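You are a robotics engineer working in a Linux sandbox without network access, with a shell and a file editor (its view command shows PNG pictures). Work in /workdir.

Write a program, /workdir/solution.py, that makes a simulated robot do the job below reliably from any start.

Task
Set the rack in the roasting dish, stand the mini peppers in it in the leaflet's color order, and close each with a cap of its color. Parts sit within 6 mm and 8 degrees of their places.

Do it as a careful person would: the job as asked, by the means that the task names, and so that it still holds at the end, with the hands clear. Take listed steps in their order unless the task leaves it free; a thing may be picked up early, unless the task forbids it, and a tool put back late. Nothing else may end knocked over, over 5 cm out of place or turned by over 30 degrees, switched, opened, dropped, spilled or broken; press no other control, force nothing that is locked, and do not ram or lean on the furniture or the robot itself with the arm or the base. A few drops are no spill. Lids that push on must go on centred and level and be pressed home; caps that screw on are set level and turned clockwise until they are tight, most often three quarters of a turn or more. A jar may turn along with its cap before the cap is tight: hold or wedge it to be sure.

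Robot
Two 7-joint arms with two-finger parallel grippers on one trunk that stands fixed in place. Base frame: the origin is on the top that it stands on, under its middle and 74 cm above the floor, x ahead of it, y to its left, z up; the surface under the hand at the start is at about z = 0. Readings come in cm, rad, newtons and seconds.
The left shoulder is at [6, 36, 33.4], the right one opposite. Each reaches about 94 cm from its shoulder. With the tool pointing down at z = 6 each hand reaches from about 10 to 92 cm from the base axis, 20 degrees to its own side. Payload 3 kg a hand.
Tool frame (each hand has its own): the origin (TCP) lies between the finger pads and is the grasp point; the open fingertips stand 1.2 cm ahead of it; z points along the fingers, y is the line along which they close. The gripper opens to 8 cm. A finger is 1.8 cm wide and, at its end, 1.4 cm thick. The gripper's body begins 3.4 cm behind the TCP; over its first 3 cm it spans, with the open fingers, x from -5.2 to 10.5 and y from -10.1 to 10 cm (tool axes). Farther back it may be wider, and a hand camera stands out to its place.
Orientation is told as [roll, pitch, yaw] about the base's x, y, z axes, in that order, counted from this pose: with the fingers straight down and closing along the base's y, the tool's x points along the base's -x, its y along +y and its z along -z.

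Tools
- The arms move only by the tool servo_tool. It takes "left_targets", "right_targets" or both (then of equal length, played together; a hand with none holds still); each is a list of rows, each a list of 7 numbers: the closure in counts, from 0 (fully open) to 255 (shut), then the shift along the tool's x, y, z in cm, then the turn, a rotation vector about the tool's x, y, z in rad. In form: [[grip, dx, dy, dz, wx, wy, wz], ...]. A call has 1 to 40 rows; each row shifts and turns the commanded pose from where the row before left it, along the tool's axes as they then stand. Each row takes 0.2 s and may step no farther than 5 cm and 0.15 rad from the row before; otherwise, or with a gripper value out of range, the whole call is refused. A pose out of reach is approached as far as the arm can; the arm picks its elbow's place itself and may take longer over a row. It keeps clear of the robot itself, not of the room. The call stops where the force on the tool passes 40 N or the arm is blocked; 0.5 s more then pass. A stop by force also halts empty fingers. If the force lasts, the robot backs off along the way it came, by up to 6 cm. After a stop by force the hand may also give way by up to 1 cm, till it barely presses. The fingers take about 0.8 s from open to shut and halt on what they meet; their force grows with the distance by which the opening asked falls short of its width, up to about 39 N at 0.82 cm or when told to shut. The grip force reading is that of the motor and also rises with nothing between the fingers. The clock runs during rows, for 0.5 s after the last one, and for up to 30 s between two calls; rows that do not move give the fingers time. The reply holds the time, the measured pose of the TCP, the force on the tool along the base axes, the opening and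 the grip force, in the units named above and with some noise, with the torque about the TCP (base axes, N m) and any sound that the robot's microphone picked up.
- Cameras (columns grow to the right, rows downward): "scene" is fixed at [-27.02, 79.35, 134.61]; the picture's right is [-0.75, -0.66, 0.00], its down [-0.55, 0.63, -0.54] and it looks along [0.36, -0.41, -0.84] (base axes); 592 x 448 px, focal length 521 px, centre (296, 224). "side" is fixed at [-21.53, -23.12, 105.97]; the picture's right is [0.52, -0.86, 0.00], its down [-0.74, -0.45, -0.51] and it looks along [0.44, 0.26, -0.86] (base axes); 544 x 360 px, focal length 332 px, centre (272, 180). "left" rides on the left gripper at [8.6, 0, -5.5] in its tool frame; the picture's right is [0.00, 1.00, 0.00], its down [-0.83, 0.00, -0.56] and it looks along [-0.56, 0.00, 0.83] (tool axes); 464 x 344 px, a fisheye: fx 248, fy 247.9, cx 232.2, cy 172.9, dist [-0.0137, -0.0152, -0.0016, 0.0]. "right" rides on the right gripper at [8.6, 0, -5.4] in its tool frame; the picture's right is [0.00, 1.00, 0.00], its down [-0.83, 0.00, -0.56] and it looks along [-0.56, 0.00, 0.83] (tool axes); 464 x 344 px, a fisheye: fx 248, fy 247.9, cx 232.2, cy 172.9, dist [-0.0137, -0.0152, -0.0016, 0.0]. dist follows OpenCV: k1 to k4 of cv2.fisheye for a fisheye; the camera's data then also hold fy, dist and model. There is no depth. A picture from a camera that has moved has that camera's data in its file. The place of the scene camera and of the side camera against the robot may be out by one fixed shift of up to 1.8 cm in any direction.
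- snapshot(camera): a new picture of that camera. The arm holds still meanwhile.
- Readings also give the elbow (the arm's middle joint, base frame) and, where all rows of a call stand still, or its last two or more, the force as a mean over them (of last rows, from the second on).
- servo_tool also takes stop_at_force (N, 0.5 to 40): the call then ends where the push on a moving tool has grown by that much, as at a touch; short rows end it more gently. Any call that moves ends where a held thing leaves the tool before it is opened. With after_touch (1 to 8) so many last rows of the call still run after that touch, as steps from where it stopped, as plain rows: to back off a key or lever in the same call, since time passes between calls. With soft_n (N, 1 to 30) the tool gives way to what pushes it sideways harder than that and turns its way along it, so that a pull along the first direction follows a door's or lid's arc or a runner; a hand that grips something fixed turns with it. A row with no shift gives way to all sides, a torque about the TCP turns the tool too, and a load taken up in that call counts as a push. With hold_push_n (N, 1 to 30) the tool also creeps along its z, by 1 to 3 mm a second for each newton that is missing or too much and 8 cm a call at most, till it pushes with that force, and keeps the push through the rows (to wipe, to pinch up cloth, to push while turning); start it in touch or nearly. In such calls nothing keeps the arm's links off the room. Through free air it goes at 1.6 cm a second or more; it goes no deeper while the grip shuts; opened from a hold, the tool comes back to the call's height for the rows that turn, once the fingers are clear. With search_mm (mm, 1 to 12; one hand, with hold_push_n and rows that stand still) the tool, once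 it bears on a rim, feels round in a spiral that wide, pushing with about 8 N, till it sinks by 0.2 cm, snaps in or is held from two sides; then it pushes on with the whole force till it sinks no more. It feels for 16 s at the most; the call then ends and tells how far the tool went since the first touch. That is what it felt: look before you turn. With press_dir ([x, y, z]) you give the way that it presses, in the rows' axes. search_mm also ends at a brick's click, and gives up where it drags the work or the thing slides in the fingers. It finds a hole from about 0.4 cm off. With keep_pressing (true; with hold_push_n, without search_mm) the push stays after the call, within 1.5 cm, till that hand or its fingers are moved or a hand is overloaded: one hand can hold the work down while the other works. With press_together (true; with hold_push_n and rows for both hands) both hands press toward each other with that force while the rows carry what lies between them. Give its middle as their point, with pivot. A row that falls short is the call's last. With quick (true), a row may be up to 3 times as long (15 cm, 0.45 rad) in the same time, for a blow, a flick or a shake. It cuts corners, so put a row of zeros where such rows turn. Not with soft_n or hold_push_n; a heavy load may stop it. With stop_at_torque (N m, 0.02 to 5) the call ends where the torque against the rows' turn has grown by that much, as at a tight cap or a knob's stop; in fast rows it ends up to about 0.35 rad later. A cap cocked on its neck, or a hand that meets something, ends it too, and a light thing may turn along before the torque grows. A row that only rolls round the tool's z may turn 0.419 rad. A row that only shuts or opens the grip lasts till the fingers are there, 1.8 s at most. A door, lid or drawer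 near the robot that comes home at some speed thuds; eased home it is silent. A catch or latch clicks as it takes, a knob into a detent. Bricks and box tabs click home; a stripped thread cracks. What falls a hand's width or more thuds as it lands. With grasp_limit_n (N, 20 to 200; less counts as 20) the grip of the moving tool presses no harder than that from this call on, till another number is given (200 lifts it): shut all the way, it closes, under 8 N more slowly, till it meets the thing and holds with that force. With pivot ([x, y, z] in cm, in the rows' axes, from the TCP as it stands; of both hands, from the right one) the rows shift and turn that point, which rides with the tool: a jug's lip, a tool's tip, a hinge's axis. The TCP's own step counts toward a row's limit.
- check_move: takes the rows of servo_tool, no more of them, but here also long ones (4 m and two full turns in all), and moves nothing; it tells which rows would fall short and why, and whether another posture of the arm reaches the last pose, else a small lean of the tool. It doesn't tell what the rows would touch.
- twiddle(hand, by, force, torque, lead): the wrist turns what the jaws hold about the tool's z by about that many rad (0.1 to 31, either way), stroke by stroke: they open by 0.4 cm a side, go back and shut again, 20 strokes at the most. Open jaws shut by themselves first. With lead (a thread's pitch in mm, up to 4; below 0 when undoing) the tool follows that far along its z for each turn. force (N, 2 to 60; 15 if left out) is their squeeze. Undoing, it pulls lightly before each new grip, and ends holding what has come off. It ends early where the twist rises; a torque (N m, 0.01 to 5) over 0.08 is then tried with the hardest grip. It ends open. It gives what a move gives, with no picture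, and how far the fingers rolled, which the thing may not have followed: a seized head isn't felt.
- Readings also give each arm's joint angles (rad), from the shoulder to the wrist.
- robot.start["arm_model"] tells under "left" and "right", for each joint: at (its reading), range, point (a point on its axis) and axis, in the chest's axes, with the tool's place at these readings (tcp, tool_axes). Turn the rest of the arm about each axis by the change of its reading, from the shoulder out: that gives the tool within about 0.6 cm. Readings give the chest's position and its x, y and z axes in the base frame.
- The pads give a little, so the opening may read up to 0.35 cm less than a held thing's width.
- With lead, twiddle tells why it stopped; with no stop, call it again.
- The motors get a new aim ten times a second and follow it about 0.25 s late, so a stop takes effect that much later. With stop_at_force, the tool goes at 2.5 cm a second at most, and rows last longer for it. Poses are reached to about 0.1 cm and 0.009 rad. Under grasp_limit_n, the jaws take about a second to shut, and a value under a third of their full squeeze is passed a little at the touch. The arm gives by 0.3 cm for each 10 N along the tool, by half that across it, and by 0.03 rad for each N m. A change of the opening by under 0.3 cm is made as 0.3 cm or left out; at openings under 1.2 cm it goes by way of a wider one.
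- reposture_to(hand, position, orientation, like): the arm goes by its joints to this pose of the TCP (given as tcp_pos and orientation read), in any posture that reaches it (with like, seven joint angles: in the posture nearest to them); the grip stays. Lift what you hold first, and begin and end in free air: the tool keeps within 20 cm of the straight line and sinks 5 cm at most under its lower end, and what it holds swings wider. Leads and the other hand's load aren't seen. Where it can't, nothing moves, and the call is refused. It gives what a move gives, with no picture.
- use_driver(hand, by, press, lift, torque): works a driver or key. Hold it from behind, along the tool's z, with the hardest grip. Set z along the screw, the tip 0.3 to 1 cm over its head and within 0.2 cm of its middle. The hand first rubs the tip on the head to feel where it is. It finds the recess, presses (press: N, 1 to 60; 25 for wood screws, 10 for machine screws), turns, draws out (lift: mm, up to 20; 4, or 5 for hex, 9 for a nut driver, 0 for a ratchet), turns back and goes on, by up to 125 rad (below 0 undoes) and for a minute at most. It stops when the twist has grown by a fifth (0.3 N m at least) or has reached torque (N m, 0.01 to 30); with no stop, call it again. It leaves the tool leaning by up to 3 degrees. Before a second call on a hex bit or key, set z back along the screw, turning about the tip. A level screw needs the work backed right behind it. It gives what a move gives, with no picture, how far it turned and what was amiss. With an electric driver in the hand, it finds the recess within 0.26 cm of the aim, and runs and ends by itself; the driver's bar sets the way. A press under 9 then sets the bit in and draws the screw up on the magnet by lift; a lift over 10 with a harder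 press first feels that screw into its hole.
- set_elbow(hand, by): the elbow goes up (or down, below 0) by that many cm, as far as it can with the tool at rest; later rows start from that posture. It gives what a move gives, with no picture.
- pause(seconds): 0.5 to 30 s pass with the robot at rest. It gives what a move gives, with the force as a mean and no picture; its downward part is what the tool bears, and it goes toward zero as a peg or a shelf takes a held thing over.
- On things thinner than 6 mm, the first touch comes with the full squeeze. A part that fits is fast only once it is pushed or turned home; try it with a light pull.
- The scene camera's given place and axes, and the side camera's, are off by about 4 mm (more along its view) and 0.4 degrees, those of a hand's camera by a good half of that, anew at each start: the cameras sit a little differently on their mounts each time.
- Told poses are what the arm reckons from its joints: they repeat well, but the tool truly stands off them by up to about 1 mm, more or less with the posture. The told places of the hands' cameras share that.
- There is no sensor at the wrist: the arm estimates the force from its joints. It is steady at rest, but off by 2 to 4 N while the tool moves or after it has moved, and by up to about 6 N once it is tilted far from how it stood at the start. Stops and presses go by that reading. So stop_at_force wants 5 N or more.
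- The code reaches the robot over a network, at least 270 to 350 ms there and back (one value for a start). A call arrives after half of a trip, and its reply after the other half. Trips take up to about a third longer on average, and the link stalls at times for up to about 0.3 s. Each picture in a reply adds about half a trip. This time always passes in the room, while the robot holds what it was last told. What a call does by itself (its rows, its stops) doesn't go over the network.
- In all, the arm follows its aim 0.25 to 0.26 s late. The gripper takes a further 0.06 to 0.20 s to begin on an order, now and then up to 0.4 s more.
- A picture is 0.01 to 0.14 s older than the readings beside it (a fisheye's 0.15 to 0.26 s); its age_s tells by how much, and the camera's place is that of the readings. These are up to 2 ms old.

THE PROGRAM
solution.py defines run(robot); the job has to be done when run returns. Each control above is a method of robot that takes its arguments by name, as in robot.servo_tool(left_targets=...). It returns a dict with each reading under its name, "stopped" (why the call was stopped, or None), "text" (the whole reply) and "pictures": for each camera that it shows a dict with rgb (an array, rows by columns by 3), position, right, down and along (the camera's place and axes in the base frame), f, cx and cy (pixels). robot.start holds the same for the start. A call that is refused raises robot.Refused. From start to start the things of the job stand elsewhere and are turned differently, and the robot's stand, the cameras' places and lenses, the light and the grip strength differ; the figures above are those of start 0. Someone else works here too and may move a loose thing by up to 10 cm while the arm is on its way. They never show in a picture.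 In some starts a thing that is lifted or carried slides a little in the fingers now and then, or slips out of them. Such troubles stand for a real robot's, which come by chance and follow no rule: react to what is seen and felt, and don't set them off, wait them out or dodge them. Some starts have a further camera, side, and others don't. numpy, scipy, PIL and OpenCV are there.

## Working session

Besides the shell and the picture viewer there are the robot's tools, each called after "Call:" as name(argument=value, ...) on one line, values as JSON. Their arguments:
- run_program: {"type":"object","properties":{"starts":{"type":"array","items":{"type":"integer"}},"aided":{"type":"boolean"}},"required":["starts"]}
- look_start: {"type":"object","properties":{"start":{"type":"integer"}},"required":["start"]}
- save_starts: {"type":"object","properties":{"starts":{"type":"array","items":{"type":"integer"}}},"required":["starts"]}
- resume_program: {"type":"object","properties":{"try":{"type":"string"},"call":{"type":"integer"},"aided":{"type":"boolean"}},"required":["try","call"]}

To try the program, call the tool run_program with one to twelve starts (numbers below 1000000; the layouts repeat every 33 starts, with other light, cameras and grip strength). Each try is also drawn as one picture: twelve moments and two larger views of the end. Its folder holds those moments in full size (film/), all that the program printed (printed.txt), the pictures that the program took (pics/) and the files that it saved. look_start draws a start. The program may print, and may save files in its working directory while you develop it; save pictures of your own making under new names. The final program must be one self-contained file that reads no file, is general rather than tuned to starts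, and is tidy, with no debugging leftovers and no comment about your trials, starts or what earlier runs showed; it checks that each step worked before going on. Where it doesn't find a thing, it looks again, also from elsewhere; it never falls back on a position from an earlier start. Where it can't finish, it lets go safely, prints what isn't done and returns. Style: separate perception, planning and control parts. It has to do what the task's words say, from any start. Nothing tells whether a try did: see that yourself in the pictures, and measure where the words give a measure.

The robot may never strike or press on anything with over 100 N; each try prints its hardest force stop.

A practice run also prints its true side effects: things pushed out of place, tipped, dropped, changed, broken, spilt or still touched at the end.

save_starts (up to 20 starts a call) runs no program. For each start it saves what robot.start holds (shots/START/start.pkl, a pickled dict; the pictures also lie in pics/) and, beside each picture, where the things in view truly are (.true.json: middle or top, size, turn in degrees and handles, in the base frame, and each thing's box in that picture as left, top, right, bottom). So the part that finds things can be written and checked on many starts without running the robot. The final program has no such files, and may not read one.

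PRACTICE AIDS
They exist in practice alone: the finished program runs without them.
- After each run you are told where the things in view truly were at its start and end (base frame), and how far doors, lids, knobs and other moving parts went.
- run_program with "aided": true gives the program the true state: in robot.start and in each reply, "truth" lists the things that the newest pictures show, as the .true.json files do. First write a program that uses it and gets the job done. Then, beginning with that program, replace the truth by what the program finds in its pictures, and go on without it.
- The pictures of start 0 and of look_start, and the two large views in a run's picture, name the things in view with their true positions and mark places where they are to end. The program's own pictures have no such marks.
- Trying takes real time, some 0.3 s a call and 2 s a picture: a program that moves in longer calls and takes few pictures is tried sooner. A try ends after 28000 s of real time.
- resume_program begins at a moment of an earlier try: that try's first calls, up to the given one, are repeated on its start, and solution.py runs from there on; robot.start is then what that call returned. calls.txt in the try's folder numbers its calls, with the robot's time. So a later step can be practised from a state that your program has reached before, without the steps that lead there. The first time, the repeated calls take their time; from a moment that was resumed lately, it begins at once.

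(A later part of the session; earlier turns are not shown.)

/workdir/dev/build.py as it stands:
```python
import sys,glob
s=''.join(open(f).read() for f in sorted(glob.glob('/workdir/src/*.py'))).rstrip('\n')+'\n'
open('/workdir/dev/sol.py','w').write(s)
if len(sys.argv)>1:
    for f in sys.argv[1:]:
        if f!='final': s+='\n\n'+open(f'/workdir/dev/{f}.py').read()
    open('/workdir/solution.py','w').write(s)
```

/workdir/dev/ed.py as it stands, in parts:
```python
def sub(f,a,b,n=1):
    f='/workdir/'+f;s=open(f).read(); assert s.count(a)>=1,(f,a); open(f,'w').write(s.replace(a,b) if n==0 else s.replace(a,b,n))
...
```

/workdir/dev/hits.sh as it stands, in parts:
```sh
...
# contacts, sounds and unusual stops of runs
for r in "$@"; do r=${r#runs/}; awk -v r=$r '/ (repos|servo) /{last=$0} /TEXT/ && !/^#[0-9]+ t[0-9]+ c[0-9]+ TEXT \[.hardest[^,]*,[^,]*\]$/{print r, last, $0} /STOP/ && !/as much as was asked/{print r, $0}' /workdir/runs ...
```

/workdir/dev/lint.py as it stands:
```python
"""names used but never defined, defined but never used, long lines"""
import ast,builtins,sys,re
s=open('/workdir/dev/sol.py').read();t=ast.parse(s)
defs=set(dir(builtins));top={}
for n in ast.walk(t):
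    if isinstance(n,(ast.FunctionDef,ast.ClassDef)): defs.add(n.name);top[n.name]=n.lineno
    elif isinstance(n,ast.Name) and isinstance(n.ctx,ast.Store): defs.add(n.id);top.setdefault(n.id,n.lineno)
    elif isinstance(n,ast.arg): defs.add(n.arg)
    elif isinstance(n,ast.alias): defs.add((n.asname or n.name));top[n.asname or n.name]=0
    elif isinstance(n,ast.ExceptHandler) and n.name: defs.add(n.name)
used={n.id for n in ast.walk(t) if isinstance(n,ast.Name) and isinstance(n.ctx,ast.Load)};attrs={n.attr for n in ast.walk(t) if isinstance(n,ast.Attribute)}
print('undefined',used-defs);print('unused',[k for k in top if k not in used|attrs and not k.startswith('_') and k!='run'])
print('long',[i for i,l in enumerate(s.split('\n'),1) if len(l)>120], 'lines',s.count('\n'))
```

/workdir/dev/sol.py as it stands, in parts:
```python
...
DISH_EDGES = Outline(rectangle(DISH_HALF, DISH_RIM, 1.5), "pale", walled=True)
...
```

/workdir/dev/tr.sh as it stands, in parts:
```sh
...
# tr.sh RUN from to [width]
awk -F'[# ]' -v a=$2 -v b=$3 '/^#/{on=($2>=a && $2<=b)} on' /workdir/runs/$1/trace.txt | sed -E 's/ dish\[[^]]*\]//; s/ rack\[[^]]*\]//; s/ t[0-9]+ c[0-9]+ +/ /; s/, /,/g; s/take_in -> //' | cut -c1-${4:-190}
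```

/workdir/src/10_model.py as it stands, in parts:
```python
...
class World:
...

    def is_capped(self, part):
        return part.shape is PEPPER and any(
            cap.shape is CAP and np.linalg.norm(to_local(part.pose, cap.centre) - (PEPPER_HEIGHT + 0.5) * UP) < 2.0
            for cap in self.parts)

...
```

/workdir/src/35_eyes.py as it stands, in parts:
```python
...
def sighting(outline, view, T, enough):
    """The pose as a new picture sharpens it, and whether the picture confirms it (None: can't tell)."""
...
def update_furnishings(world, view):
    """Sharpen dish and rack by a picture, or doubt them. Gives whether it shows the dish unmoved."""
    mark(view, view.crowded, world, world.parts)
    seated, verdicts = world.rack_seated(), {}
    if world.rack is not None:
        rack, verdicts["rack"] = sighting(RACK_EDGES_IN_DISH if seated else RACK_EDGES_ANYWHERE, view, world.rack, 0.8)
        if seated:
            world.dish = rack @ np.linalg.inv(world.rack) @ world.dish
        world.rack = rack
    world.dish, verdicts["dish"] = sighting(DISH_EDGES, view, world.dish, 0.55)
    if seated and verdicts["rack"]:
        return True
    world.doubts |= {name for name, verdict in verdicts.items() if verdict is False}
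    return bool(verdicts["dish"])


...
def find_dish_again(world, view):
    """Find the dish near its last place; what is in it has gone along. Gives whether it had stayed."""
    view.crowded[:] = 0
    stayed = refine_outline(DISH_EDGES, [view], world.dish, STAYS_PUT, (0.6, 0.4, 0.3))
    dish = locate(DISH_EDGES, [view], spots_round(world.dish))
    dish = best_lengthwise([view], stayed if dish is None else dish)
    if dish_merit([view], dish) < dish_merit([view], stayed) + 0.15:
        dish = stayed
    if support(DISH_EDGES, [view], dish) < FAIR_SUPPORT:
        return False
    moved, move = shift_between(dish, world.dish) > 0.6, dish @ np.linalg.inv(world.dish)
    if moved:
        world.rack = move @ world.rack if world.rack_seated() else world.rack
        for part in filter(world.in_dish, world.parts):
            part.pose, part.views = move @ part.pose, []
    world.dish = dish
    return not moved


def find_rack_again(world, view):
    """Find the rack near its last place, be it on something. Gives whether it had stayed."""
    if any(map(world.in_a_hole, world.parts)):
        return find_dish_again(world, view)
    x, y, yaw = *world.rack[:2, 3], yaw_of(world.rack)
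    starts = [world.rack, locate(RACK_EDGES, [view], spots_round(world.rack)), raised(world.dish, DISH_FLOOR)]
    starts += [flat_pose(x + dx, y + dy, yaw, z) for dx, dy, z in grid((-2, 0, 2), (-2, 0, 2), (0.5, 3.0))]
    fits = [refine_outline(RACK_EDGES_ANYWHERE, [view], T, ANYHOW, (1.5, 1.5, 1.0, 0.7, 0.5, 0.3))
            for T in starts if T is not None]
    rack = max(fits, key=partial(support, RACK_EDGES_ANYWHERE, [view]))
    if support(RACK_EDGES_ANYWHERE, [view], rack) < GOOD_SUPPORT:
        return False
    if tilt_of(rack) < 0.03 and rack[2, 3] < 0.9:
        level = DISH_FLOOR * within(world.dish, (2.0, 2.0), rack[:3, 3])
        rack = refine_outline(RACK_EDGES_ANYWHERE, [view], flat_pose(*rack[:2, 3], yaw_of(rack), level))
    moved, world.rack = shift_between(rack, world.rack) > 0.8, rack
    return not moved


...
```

View /workdir/view/a.png

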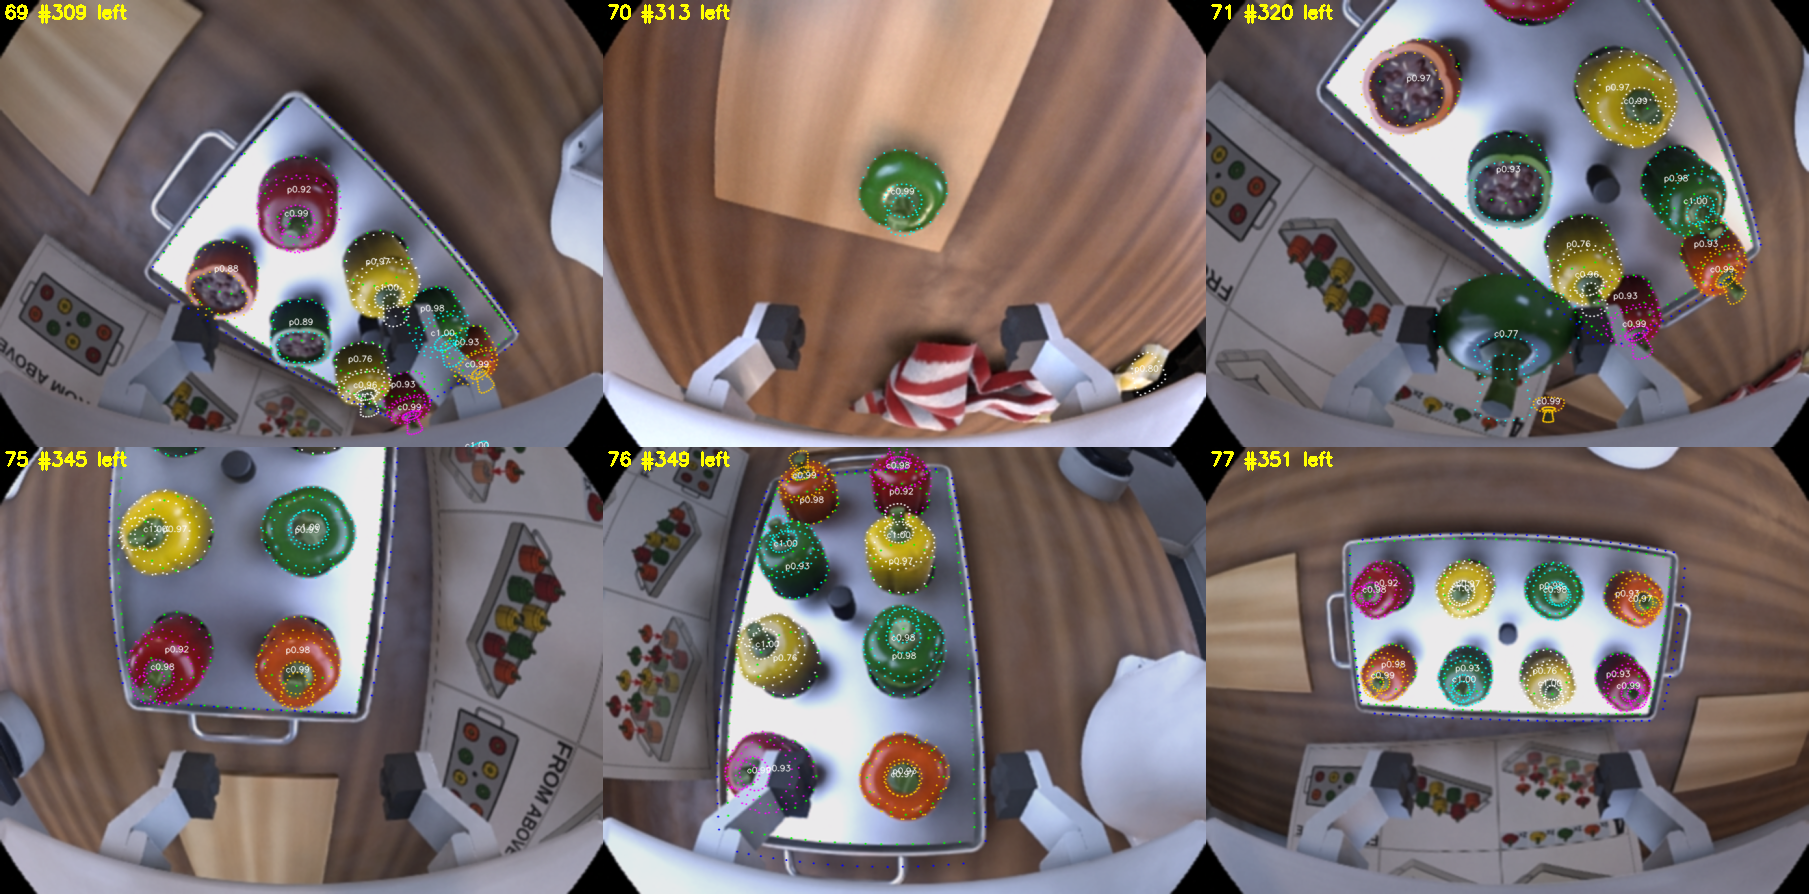

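```bash
cd /workdir/dev; export OMP_NUM_THREADS=1; cat > x.py <<'E'
from ed import *
sub('src/10_model.py','''    def is_capped(self, part):''','''    def filled(self):
        """Whether peppers stand in the rack; it then can only move along with the dish."""
        return any(map(self.in_a_hole, self.parts))

    def is_capped(self, part):''')
sub('src/35_eyes.py','''    world.dish, verdicts["dish"] = sighting(DISH_EDGES, view, world.dish, 0.55)
''','''    dish, verdicts["dish"] = sighting(DISH_EDGES, view, world.dish, 0.55)
    if not world.filled():
        world.dish = dish
''')
sub('src/35_eyes.py','''            part.pose, part.views = move @ part.pose, []
    world.dish = dish
''','''            part.pose, part.views = move @ part.pose, []
    if moved or not world.filled():
        world.dish = dish
''')
sub('src/35_eyes.py','    if any(map(world.in_a_hole, world.parts)):','    if world.filled():')
E
python3 x.py; cd ..; python3 dev/build.py; python3 dev/lint.py; sed -n 40,118p src/35_eyes.py; cd dev; python3 judge.py $(ls ../runs | grep ^031)
```

```text
undefined set()
unused []
long [] lines 2575
def sighting(outline, view, T, enough):
    """The pose as a new picture sharpens it, and whether the picture confirms it (None: can't tell)."""
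    distance = np.linalg.norm(T[:3, 3] - view.eye)
    if distance > 48.0 or tally(outline, [view], T)[1] < 25:
        return T, None
    sharper = refine_outline(outline, [view], T, STAYS_PUT, (0.6, 0.4, 0.3))
    hits, in_sight = tally(outline, [view], sharper, clarity=0.5)
    if hits < enough * in_sight:
        return T, False if distance < 40.0 else None
    return sharper if distance < 40.0 else T, True


def update_furnishings(world, view):
    """Sharpen dish and rack by a picture, or doubt them. Gives whether it shows the dish unmoved."""
    mark(view, view.crowded, world, world.parts)
    seated, verdicts = world.rack_seated(), {}
    if world.rack is not None:
        rack, verdicts["rack"] = sighting(RACK_EDGES_IN_DISH if seated else RACK_EDGES_ANYWHERE, view, world.rack, 0.8)
        if seated:
            world.dish = rack @ np.linalg.inv(world.rack) @ world.dish
        world.rack = rack
    dish, verdicts["dish"] = sighting(DISH_EDGES, view, world.dish, 0.55)
    if not world.filled():
        world.dish = dish
    if seated and verdicts["rack"]:
        return True
    world.doubts |= {name for name, verdict in verdicts.items() if verdict is False}
    return bool(verdicts["dish"])


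def spots_round(T):
    shifts = np.arange(-12, 13, 1.5)
    return grid(shifts, shifts, np.radians(np.arange(-30, 31, 6))) + (*T[:2, 3], yaw_of(T))


def shift_between(T, other):
    """About how far the ends of a long thing lie apart at two poses."""
    return np.linalg.norm(difference(T, other) * (1, 1, 1, 15, 15, 15))


def find_dish_again(world, view):
    """Find the dish near its last place; what is in it has gone along. Gives whether it had stayed."""
    view.crowded[:] = 0
    stayed = refine_outline(DISH_EDGES, [view], world.dish, STAYS_PUT, (0.6, 0.4, 0.3))
    dish = locate(DISH_EDGES, [view], spots_round(world.dish))
    dish = best_lengthwise([view], stayed if dish is None else dish)
    if dish_merit([view], dish) < dish_merit([view], stayed) + 0.15:
        dish = stayed
    if support(DISH_EDGES, [view], dish) < FAIR_SUPPORT:
        return False
    moved, move = shift_between(dish, world.dish) > 0.6, dish @ np.linalg.inv(world.dish)
    if moved:
        world.rack = move @ world.rack if world.rack_seated() else world.rack
        for part in filter(world.in_dish, world.parts):
            part.pose, part.views = move @ part.pose, []
    if moved or not world.filled():
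        world.dish = dish
    return not moved


def find_rack_again(world, view):
    """Find the rack near its last place, be it on something. Gives whether it had stayed."""
    if world.filled():
        return find_dish_again(world, view)
    x, y, yaw = *world.rack[:2, 3], yaw_of(world.rack)
    starts = [world.rack, locate(RACK_EDGES, [view], spots_round(world.rack)), raised(world.dish, DISH_FLOOR)]
    starts += [flat_pose(x + dx, y + dy, yaw, z) for dx, dy, z in grid((-2, 0, 2), (-2, 0, 2), (0.5, 3.0))]
    fits = [refine_outline(RACK_EDGES_ANYWHERE, [view], T, ANYHOW, (1.5, 1.5, 1.0, 0.7, 0.5, 0.3))
            for T in starts if T is not None]
    rack = max(fits, key=partial(support, RACK_EDGES_ANYWHERE, [view]))
    if support(RACK_EDGES_ANYWHERE, [view], rack) < GOOD_SUPPORT:
        return False
    if tilt_of(rack) < 0.03 and rack[2, 3] < 0.9:
        level = DISH_FLOOR * within(world.dish, (2.0, 2.0), rack[:3, 3])
        rack = refine_outline(RACK_EDGES_ANYWHERE, [view], flat_pose(*rack[:2, 3], yaw_of(rack), level))
    moved, world.rack = shift_between(rack, world.rack) > 0.8, rack
    return not moved


031_start232 rack [ 0.01 -0.1 ] -0.7 | n 7 7 pepper/rack 0.24/0.28 /dish 0.22/0.35 | cap/pepper 0.14/0.22 /rack 0.19/0.24 /dish 0.19/0.30 z [3.2, 7.3] tilt 0 dish err [-0.16 -0.03]
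031_start233 rack [ 0.1 -0.2] -0.1 | n 7 7 pepper/rack 0.21/0.28 /dish 0.16/0.42 | cap/pepper 0.10/0.22 /rack 0.18/0.35 /dish 0.16/0.37 z [3.2, 7.3] tilt 0 dish err [ 0.06 -0.14]
031_start234 rack [-0.09  0.11] -0.4 | n 7 7 pepper/rack 0.20/0.26 /dish 0.18/0.24 | cap/pepper 0.12/0.22 /rack 0.16/0.24 /dish 0.14/0.20 z [3.2, 7.3] tilt 0 dish err [-0.12 -0.12]
031_start235 rack [-0.  -0.1] -0.0 | n 7 7 pepper/rack 0.17/0.27 /dish 0.18/0.27 | cap/pepper 0.10/0.20 /rack 0.18/0.33 /dish 0.16/0.31 z [3.2, 7.3] tilt 0 dish err [-0.2   0.06]
031_start236 rack [ 0.01 -0.2 ] 0.1 | n 7 7 pepper/rack 0.20/0.34 /dish 0.15/0.52 | cap/pepper 0.10/0.20 /rack 0.22/0.30 /dish 0.19/0.25 z [3.2, 7.3] tilt 0 dish err [-0.17 -0.02]
031_start237 rack [0.1 0. ] 0.6 | n 7 7 pepper/rack 0.20/0.30 /dish 0.19/0.41 | cap/pepper 0.14/0.20 /rack 0.10/0.14 /dish 0.14/0.21 z [3.2, 7.3] tilt 0 dish err [0.12 0.02]
031_start238 rack [ 0.1 -0.1] -0.8 | n 7 7 pepper/rack 0.18/35.03 /dish 0.25/34.98 | cap/pepper 0.14/0.14 /rack 0.29/22.13 /dish 0.37/22.04 z [1.9, 2.8, 2.9, 3.2, 3.8, 7.3] tilt 0 dish err [ 0.01 -0.03]
031_start239 rack [ 0.3  -0.02] -0.4 | n 7 7 pepper/rack 0.19/0.33 /dish 0.29/0.55 | cap/pepper 0.14/0.22 /rack 0.27/0.38 /dish 0.33/0.65 z [3.2, 7.3] tilt 0 dish err [-0.1   0.29]
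031_start240 rack [ 0.09 -0.3 ] -0.2 | n 7 7 pepper/rack 0.20/0.33 /dish 0.19/0.50 | cap/pepper 0.14/0.20 /rack 0.26/0.38 /dish 0.20/0.51 z [3.2, 7.3] tilt 0 dish err [-0.04  0.06]
031_start241 rack [0.11 0.09] 0.1 | n 7 7 pepper/rack 0.16/0.38 /dish 0.16/0.42 | cap/pepper 0.12/0.20 /rack 0.18/0.26 /dish 0.15/0.23 z [3.2, 7.3] tilt 0 dish err [-0.   -0.12]
031_start242 rack [-0.11  0.09] 0.2 | n 7 7 pepper/rack 0.17/0.41 /dish 0.09/0.29 | cap/pepper 0.10/0.22 /rack 0.24/0.27 /dish 0.14/0.23 z [3.2, 7.3] tilt 0 dish err [ 0.08 -0.01]
```

```bash
cd /workdir; for r in 031_start239 031_start240 031_start236; do echo $r; grep -n "rack\[\|rack c" runs/$r/trace.txt | grep -v "^.*next_move" | sed -E 's/^[0-9]+://; s/ t[0-9]+ c[0-9]+//; s/take_in -> //; s/LOAD (red|green|orange|yellow).*//' | awk '{k=$0; sub(/.*dish\[/,"",k); if (k!=p) print; p=k}' | cut -c1-190 | head -17; done; cat dev/judge.py
```

```text
031_start239
#24 pic9 8P 0C dish[32.53, 17.78, -86.52] rack[27.23, 62.2, 0.0, -88.2]
#28 pic10 9P 8C dish[32.53, 17.78, -86.52] rack[27.51, 62.21, 0.0, -88.04]
#31 pic11 9P 8C dish[32.53, 17.78, -86.52] rack[27.47, 62.21, -0.0, -88.05]
#40 pic14 9P 8C dish[32.53, 17.78, -86.52] rack[27.6, 62.25, 0.0, -88.01]
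#40 take steel rack c[27.6, 62.25, 2.4] tilt0 s0.00 v0 UNPROVEN | left tcp[27.7, 62.2, 4.4] z[-0.17, -0.01, -0.98] cost0.3 | left tcp[32.6, 17.8, 4.8] z[-0.17, -0.01, -0.98] cost1.7
#45 pic15 9P 8C dish[32.53, 17.78, -86.52] LOAD steel rack c[27.45, 62.3, 11.5] tilt0 s0.85 v0 UNPROVEN intool[-0.6, 0.12, 4.26]
#47 pic16 9P 8C dish[32.53, 17.78, -86.52] LOAD steel rack c[32.5, 17.81, 11.82] tilt0 s0.83 v0 UNPROVEN intool[-0.62, 0.17, 4.24]
#49 pic17 9P 8C dish[32.53, 17.78, -86.52] LOAD steel rack c[32.54, 17.91, 11.8] tilt0 s0.83 v0 UNPROVEN intool[-0.62, 0.17, 4.24]
#55 clear_up {'dish'}pic18 9P 8C dish[32.53, 17.78, -86.52] LOAD steel rack c[32.52, 17.73, 11.81] tilt0 s0.84 v0 UNPROVEN intool[-0.58, 0.04, 4.23]
#58 pic19 9P 8C dish[32.49, 17.81, -86.7] LOAD steel rack c[27.5, 62.34, 11.5] tilt1 s0.84 v0 UNPROVEN intool[-0.58, 0.04, 4.23]
#60 pic20 9P 8C dish[32.55, 17.84, -86.86] LOAD steel rack c[27.49, 62.34, 11.5] tilt1 s0.84 v0 UNPROVEN intool[-0.58, 0.04, 4.23]
#64 pic21 9P 8C dish[32.55, 17.84, -86.86] LOAD steel rack c[32.5, 17.86, 11.77] tilt0 s0.83 v0 UNPROVEN intool[-0.51, 0.07, 4.27]
#66 pic22 9P 8C dish[32.55, 17.84, -86.86] LOAD steel rack c[32.46, 17.89, 11.73] tilt1 s0.83 v0 UNPROVEN intool[-0.51, 0.07, 4.27]
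#68 release steel rack c[32.56, 17.83, 2.89] tilt0 s0.83 v0 UNPROVEN
#71 pic23 9P 8C dish[32.57, 17.87, -86.48] rack[32.54, 17.71, 0.4, -86.57]
#82 pic25 8P 8C dish[32.64, 17.9, -86.43] rack[32.61, 17.73, 0.4, -86.5] 
#87 pic26 9P 8C dish[32.6, 17.87, -86.47] rack[32.58, 17.7, 0.4, -86.49]
031_start240
#24 pic9 8P 0C dish[32.52, 18.26, -87.28] rack[27.72, 57.41, 0.0, -92.98]
#28 pic10 9P 8C dish[32.52, 18.26, -87.28] rack[27.97, 57.62, 0.0, -92.87]
#31 pic11 9P 8C dish[32.52, 18.26, -87.28] rack[27.95, 57.66, 0.0, -92.74]
#40 pic14 9P 8C dish[32.52, 18.26, -87.28] rack[27.97, 57.73, 0.0, -92.81]
#40 take steel rack c[27.97, 57.73, 2.4] tilt0 s0.00 v0 UNPROVEN | left tcp[28.0, 57.7, 4.4] z[-0.17, 0.05, -0.98] cost0.4 | left tcp[32.6, 18.2, 4.8] z[-0.17, 0.04, -0.98] cost1.7
#45 pic15 9P 8C dish[32.52, 18.26, -87.28] LOAD steel rack c[27.99, 57.92, 11.38] tilt0 s0.84 v0 UNPROVEN intool[-0.7, 0.2, 4.42]
#47 pic16 9P 8C dish[32.52, 18.26, -87.28] LOAD steel rack c[32.47, 18.21, 11.78] tilt0 s0.82 v0 UNPROVEN intool[-0.68, 0.2, 4.4]
#49 pic17 9P 8C dish[32.52, 18.26, -87.28] LOAD steel rack c[32.5, 18.26, 11.78] tilt0 s0.82 v0 UNPROVEN intool[-0.68, 0.2, 4.4]
#51 release steel rack c[32.58, 18.21, 2.83] tilt0 s0.82 v0 UNPROVEN
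#54 pic18 9P 8C dish[32.6, 18.32, -87.31] rack[32.49, 18.18, 0.4, -87.38]
#65 pic20 8P 8C dish[32.62, 18.39, -87.34] rack[32.5, 18.3, 0.4, -87.48] 
#70 pic21 9P 8C dish[32.62, 18.39, -87.29] rack[32.5, 18.27, 0.4, -87.47]
#83 pic23 8P 8C dish[32.57, 18.36, -87.31] rack[32.45, 18.25, 0.4, -87.45] 
#88 pic24 9P 8C dish[32.55, 18.35, -87.23] rack[32.48, 18.21, 0.4, -87.49]
#101 pic26 8P 8C dish[32.64, 18.33, -87.36] rack[32.52, 18.22, 0.4, -87.49] 
#106 pic27 9P 8C dish[32.63, 18.31, -87.31] rack[32.53, 18.21, 0.4, -87.44]
#115 pic29 8P 8C dish[32.55, 18.28, -87.29] rack[32.45, 18.18, 0.4, -87.43] 
031_start236
#23 pic9 6P 1C dish[26.89, 23.17, -92.32] rack[22.09, 65.57, -0.0, -79.72]
#32 pic12 8P 8C dish[26.89, 23.17, -92.32] rack[22.05, 65.9, -0.0, -79.72]
#35 pic13 8P 8C dish[26.89, 23.17, -92.32] rack[22.06, 65.95, -0.0, -79.67]
#38 pic14 8P 8C dish[26.89, 23.17, -92.32] rack[22.07, 65.87, -0.0, -79.8]
#38 take steel rack c[22.07, 65.87, 2.4] tilt0 s0.00 v0 UNPROVEN | left tcp[22.3, 65.9, 4.3] z[-0.5, 0.04, -0.87] cost0.7 | left tcp[27.1, 23.1, 4.7] z[-0.48, 0.15, -0.87] cost2.0
#43 pic15 8P 8C dish[26.89, 23.17, -92.32] LOAD steel rack c[22.13, 66.02, 11.38] tilt0 s0.85 v0 UNPROVEN intool[-2.06, 0.11, 3.81]
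#46 pic16 8P 8C dish[26.89, 23.17, -92.32] LOAD steel rack c[26.78, 23.18, 11.76] tilt0 s0.84 v0 UNPROVEN intool[-2.03, 0.11, 3.86]
#48 pic17 8P 8C dish[26.89, 23.17, -92.32] LOAD steel rack c[26.8, 23.22, 11.76] tilt0 s0.84 v0 UNPROVEN intool[-2.03, 0.11, 3.86]
#50 release steel rack c[26.92, 23.09, 2.9] tilt0 s0.84 v0 UNPROVEN
#53 pic18 8P 8C dish[26.93, 23.18, -92.25] rack[26.85, 23.12, 0.4, -92.42]
#65 pic20 7P 8C dish[26.97, 23.25, -92.12] rack[26.88, 23.19, 0.4, -92.39] 
#70 pic21 8P 8C dish[26.95, 23.26, -92.08] rack[26.86, 23.23, 0.4, -92.33]
#81 pic23 7P 8C dish[26.96, 23.42, -92.09] rack[26.88, 23.22, 0.4, -92.1] 
#86 pic24 8P 8C dish[26.95, 23.48, -92.09] rack[26.86, 23.21, 0.4, -92.12]
#89 pic25 8P 8C dish[26.94, 23.52, -92.06] rack[26.85, 23.25, 0.4, -92.1]
#95 pic26 7P 8C dish[26.95, 23.3, -91.77] rack[26.89, 23.2, 0.4, -92.14] 
#100 pic27 8P 8C dish[26.91, 23.25, -91.76] rack[26.86, 23.2, 0.4, -92.17]
"""errors at the end of aided runs, from the truth in the last pictures"""
import sys;sys.path.insert(0,'/workdir/dev')
from ov import *
np.set_printoptions(precision=2,suppress=True,linewidth=200)
def judge(run):
    D=getlog(run);T=None
    for t,h,r in D['log'][::-1][:4]:
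        if r.get('truth') and (T is None or len(r['truth'])>len(T)): T=r['truth']
    if not T: return print(run,'no truth')
    d=worldat(D,len(D['log']));g=lambda n:[t for t in T if n in t['name']]
    def P(t,ref):
        y=np.radians(t['yaw']);e=(S.yaw_of(ref)-y+np.pi/2)%np.pi-np.pi/2
        return S.flat_pose(*t['centre'][:2],y+np.clip(e,-0.0087,0.0087))
    dish,rack=P(g('dish')[0],d['dish']),P(g('rack')[0],d['rack'])
    def miss(F,ts): return np.array([np.linalg.norm(S.to_local(F,t['centre'])[:2]-S.HOLES,axis=1).min() for t in ts])
    pe,ca=g('mini'),g('cap');rel=np.array([min(np.linalg.norm(np.subtract(c['centre'],p['centre'])[:2]) for p in pe) for c in ca])
    f=lambda a:'%.2f/%.2f'%(np.median(a),a.max()) if len(a) else '-'
    print(run,'rack',S.to_local(dish,rack[:3,3])[:2],'%.1f'%np.degrees(S.yaw_of(np.linalg.inv(dish)@rack)),'| n',len(pe),len(ca),'pepper/rack',f(miss(rack,pe)),'/dish',f(miss(dish,pe)),'| cap/pepper',f(rel[rel<3]),'/rack',f(miss(rack,ca)),'/dish',f(miss(dish,ca)),
      'z',sorted({t['centre'][2] for t in pe+ca}),'tilt',max(t['tilt'] for t in pe+ca),'dish err',S.to_local(dish,d['dish'][:3,3])[:2])
if __name__=='__main__':
    for r in sys.argv[1:]: judge(r.replace('runs/',''))
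```

```bash
cd /workdir && ls && wc -l src/* && python3 dev/build.py logwrap && python3 dev/lint.py; ls runs | tail -15
```

```text
dev
pics
runs
shots
solution.py
src
start0
view
   120 src/00_head.py
   178 src/10_model.py
   199 src/20_view.py
   229 src/25_things.py
   367 src/30_parts.py
   174 src/35_eyes.py
   139 src/40_arm.py
   125 src/45_solids.py
   159 src/50_plan.py
   325 src/60_transfer.py
    81 src/70_control.py
   479 src/80_job.py
  2575 total
undefined set()
unused []
long [] lines 2575
030_start228
030_start229
030_start230
030_start231
031_start232
031_start233
031_start234
031_start235
031_start236
031_start237
031_start238
031_start239
031_start240
031_start241
031_start242
```

```bash
cd /workdir && cat src/25_things.py
```

```text
# ----------------------------------------------------------------------------------------------
# Perception: dish, rack, boards, leaflet and walls
# ----------------------------------------------------------------------------------------------

ON_TABLE = springs((30, 30, 1e-3), (1e-4, 1e-4, 1.0))
MOUNT_PLAY = springs((0.3, 0.3, 0.6), (1e-4, 1e-4, 0.005))     # how a camera's play shifts what it sees
HANDLE_SHIFT = 2.6


@dataclass(frozen=True, eq=False)
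class Outline:
    """Edges of a rigid thing. Each row has a point, the way along the edge and the way out."""
    edges: np.ndarray
    signal: str             # the map that is higher inside the edges, if any
    walled: bool = False    # whether walls go down from the edges and blur those that face the camera

    def at(self, T):
        """The edges' points and the ways along and out of them, for any array of poses."""
        along, out = (self.edges[:, column] @ np.swapaxes(T[..., :3, :3], -1, -2) for column in (1, 2))
        return apply(T, self.edges[:, 0]), along, out


def side(start, end, out, spacing=1.0):
    start, end = np.array(start, float), np.array(end, float)
    points = np.linspace(start, end, int(np.linalg.norm(end - start) / spacing) + 1)
    return np.stack(np.broadcast_arrays(points, unit(end - start), np.array(out, float)), 1)


def rectangle(half, z, corner=1.0):
    x, y = half
    return np.concatenate([edge for s in (1, -1) for edge in (
        side((corner - x, s * y, z), (x - corner, s * y, z), (0, s, 0)),
        side((s * x, corner - y, z), (s * x, y - corner, z), (s, 0, 0)))])


def hole_edges():
    ring = circle(16)
    return np.concatenate([np.stack([(x, y, RACK_TOP) + HOLE_RADIUS * ring, np.cross(UP, ring), -ring], 1)
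                           for x, y in HOLES])


def on_sheet(across, up):
    """Leaflet-frame points of the sheet, so far to the left of its middle and up from its foot."""
    return np.stack(np.broadcast_arrays(up * np.sin(SHEET_LEAN), across, up * np.cos(SHEET_LEAN)), -1)


def sheet_edges():
    half = SHEET_WIDTH / 2
    return np.concatenate([side(on_sheet(1 - half, 0), on_sheet(half - 1, 0), -on_sheet(0, 1))]
                          + [side(on_sheet(s * half, 1), on_sheet(s * half, 16), (0, s, 0)) for s in (1, -1)])


DISH_EDGES = Outline(rectangle(DISH_HALF, DISH_RIM, 1.5), "pale", walled=True)
DISH_ENDS = Outline(np.concatenate([side((x, 0.6 * y, DISH_RIM), (x, y, DISH_RIM), (np.sign(x), 0, 0), spacing=0.25)
                                    for x, y in grid((-DISH_HALF[0], DISH_HALF[0]), (-8.0, 8.0))]), "pale")
RACK_EDGES = Outline(np.concatenate([rectangle(RACK_HALF, RACK_TOP), hole_edges()]), "pale")
RACK_EDGES_ANYWHERE, RACK_EDGES_IN_DISH = Outline(RACK_EDGES.edges, None), Outline(hole_edges(), None)
BOARD_EDGES = {half: Outline(rectangle(half, BOARD_TOP), "light", walled=True) for half in BOARD_HALVES}
SHEET_EDGES = Outline(sheet_edges(), "pale")
WALL_EDGES = Outline(np.concatenate([side((0, 2, 0), (0, 45, 0), (1, 0, 0)),
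                                     side((-2, 0, 0), (-45, 0, 0), (0, -1, 0))]), "warm")


def outline_edges(outline, view, T, reach, covered):
    points, along, out = outline.at(T)
    sight = unit(points - view.eye)
    normals = unit(np.cross(along, sight))
    normals *= np.sign(dot(normals, out))[:, None]
    pixels = view.project(points[:, None] + normals[:, None] * np.array([-1, 0, 1])[:, None] * (reach + 0.2))
    free = ~lookup(covered, pixels, outside=1).any(-1) & (sight[:, 2] < -0.45) & ~view.screened(points)
    if outline.walled:
        free &= dot(out, sight) * points[:, 2] > -0.15
    if free.sum() < 8:
        return None

    def contrast(spots):
        change = np.linalg.norm([falls(channel, spots) for channel in view.maps["rgb"]], axis=0)
        level = lookup(view.maps["rgb"][1], spots).mean(-1, keepdims=True) + 10
        if outline.signal is None:
            return change / level
        return change / level * ramp(gaussian_filter1d(falls(view.maps[outline.signal], spots), 3.0), -0.02, 0.06)

    return find_edges(view, points[free], normals[free], reach, contrast)


def cover(view):
    """Where the gripper or something colourful hides what lies behind."""
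    return view.blind | view.carried | view.crowded | (view.maps["colours"][DULL] < 0.5)


def gather_outline(outline, views, T, reach):
    found = [outline_edges(outline, view, T, reach, cover(view)) for view in views]
    return [edges for edges in found if edges is not None]


def refine_outline(outline, views, T, stiffness=ON_TABLE, reaches=(1.5, 1.0, 0.6, 0.4, 0.3)):
    return fit_pose(T, partial(gather_outline, outline, views), lambda _: T, stiffness, reaches)


def tally(outline, views, T, clarity=0.0):
    """At how many of the outline's points the pictures have an edge, and how many are in sight."""
    found = gather_outline(outline, views, T, 0.6)
    return (sum(np.sum((np.abs(edges.offsets) < 0.3) & (edges.clarity > clarity)) for edges in found),
            sum(len(edges.points) for edges in found))


def support(outline, views, T):
    hits, in_sight = tally(outline, views, T)
    return hits / (in_sight + 15)


def likeness(outline, views, T):
    """The support, allowing each picture's camera to sit a little off on its mount."""
    hits, in_sight = np.sum([tally(outline, [view], refine_outline(outline, [view], T, MOUNT_PLAY, (1.0, 0.6, 0.4)))
                             for view in views], 0)
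    return hits / (in_sight + 15)


def contrasts(outline, view, spots, margin):
    """For each spot (x, y, yaw): the mean contrast across the outline's edges, at most 1."""
    coarse = replace(outline, edges=outline.edges[::3])
    signal = np.where(cover(view), np.nan, cv2.GaussianBlur(view.maps[outline.signal], (0, 0), 1.5))
    scores = []
    for chunk in np.array_split(spots, len(spots) // 2000 + 1):
        points, _, out = coarse.at(flat_pose(*chunk.T))
        inside, outside = (lookup(signal, view.project(points + way * margin * out), np.nan) for way in (-1, 1))
        scores.append(np.mean(np.nan_to_num(np.clip((inside - outside) / 0.4, -1, 1)), -1))
    return np.concatenate(scores)


def clear_of(taken, spots):
    """The spots at which a board, the dish or the rack would not overlap others at the poses taken."""
    inner = apply(flat_pose(*spots.T), grid((-12, 0, 12), (-5, 0, 5), [0]))
    overlaps = [within(T, BOARD_HALVES[1], inner).any(-1) for T in taken if T is not None]
    return spots[~np.any(overlaps, 0)] if overlaps else spots


def locate(outline, views, spots):
    """The best pose on the table among and between the spots; None if no picture shows them."""
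    between = grid(np.arange(-1.5, 1.6, 0.75), np.arange(-1.5, 1.6, 0.75), np.radians(np.arange(-5, 5.1, 2.5)))
    found = []
    for view in views:
        middles = apply(flat_pose(*spots.T), [outline.edges[:, 0].mean(0)])[:, 0]
        near = spots[np.linalg.norm(view.project(middles) - view.centre, axis=1) < 0.7 * view.focal[0]]
        for spot in near[np.argsort(-contrasts(outline, view, near, 1.6))[:6]] if len(near) else ():
            spot = spot + between[np.argmax(contrasts(outline, view, spot + between, 0.7))]
            found.append(refine_outline(outline, views, flat_pose(*spot)))
    if not found:
        return None
    spots = np.array([(*T[:2, 3], yaw_of(T)) for T in found])
    shares = [likeness(outline, views, T) for T in found]
    return found[np.argmax(shares + np.mean([contrasts(outline, view, spots, 0.7) for view in views], 0))]


def find_corner(views):
    """Where the table's wood ends at the walls ahead and to the right."""
    def best(spots, margins):
        return spots[np.argmax(sum(contrasts(WALL_EDGES, view, spots, margin) for view in views for margin in margins))]

    rough = best(grid(np.arange(56, 100, 2), np.arange(-90, -40, 2), [0]), (1.6, 4.0))
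    between = np.arange(-3, 3.1, 0.25)
    return best(rough + grid(between, between, [0]), (0.4, 0.8, 1.6))[:2]


def dish_merit(views, dish):
    """The support of a pose of the dish, plus the contrast at its ends beside the handles."""
    spot = np.array([(*dish[:2, 3], yaw_of(dish))])
    return support(DISH_EDGES, views, dish) + np.mean([contrasts(DISH_ENDS, view, spot, 0.7) for view in views])


def best_lengthwise(views, dish):
    """The dish here or a handle's length along, as a handle and the floor's edge look much like its ends."""
    shifted = [refine_outline(DISH_EDGES, views, dish @ pose((shift, 0, 0)), reaches=(1.0, 0.6, 0.4, 0.3))
               for shift in (-HANDLE_SHIFT, HANDLE_SHIFT)]
    return max([dish, *shifted], key=partial(dish_merit, views))


def read_order(view, leaflet):
    """The colour of each hole in the leaflet's drawing from above, or None if it isn't clear."""
    middles = grid(np.arange(-17, 17, 0.2), np.arange(2, 22, 0.2))
    dots = HOLES * PLAN_SCALE * (-1, 1)
    gaps = np.vstack([dots + (1.2, 0), dots - (1.2, 0), dots * (1, 0)])
    ring = 0.4 * circle(8)[:, :2]

    def pixels(spots):
        return view.project(on_sheet(spots[..., 0], spots[..., 1]) @ leaflet[:3, :3].T + leaflet[:3, 3])

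    vivid = (1 - view.maps["colours"][DULL]) * (1 - view.blind)
    in_dots = lookup(vivid, pixels(middles[:, None, None] + dots[:, None] + ring)).mean(-1)
    score = (in_dots.mean(1) + in_dots.min(1)) / 2 - lookup(vivid, pixels(middles[:, None] + gaps)).mean(1)
    if score.max() < 0.5:
        return None
    middle = middles[score > score.max() - 0.05].mean(0)
    u, v = (lookup(channel, pixels(middle + dots[:, None] + ring), order=1).mean(-1) for channel in view.maps["chroma"])
    by_hue = np.argsort(np.arctan2(v, u))
    if np.diff(np.arctan2(v, u)[by_hue])[1::2].min() < 0.1:
        return None
    return [COLOURS[rank // 2] for rank in np.argsort(by_hue)]


def fit_mount(views, dish):
    """Fit a camera's place on its mount and the dish's pose to views of it: (merit, mount, dish)."""
    mount, stiffness = np.eye(4), block_diag(springs((0.3, 0.3, 0.45), (0.005, 0.005, 0.005)), ON_TABLE)
    remount(views, mount)
    for reach in (1.0, 0.7, 0.5, 0.4, 0.3, 0.3):
        found = gather_outline(DISH_EDGES, views, dish, reach)
        if not found:
            break
        rows = [np.c_[-e.levers(e.view.eye) @ np.kron(np.eye(2), e.view.told[:3, :3]), e.levers(dish[:3, 3])]
                for e in found]
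        step = least_squares(np.vstack(rows), found, stiffness, np.r_[difference(np.eye(4), mount), np.zeros(6)], reach)
        mount, dish = nudged(mount, step[:6]), nudged(dish, step[6:])
        remount(views, mount)
    return dish_merit(views, dish), mount, dish


def calibrate(views, dish):
    """The camera's mount and the dish's pose that suit the views best, the dish's ends being in doubt."""
    fits = [fit_mount(views, dish @ pose((shift, 0, 0))) for shift in (0, -HANDLE_SHIFT, HANDLE_SHIFT)]
    _, mount, dish = max(fits, key=lambda fit: fit[0])
    remount(views, mount)
    return mount, dish


def remount(views, mount):
    for view in views:
        view.frame = view.told @ mount
```

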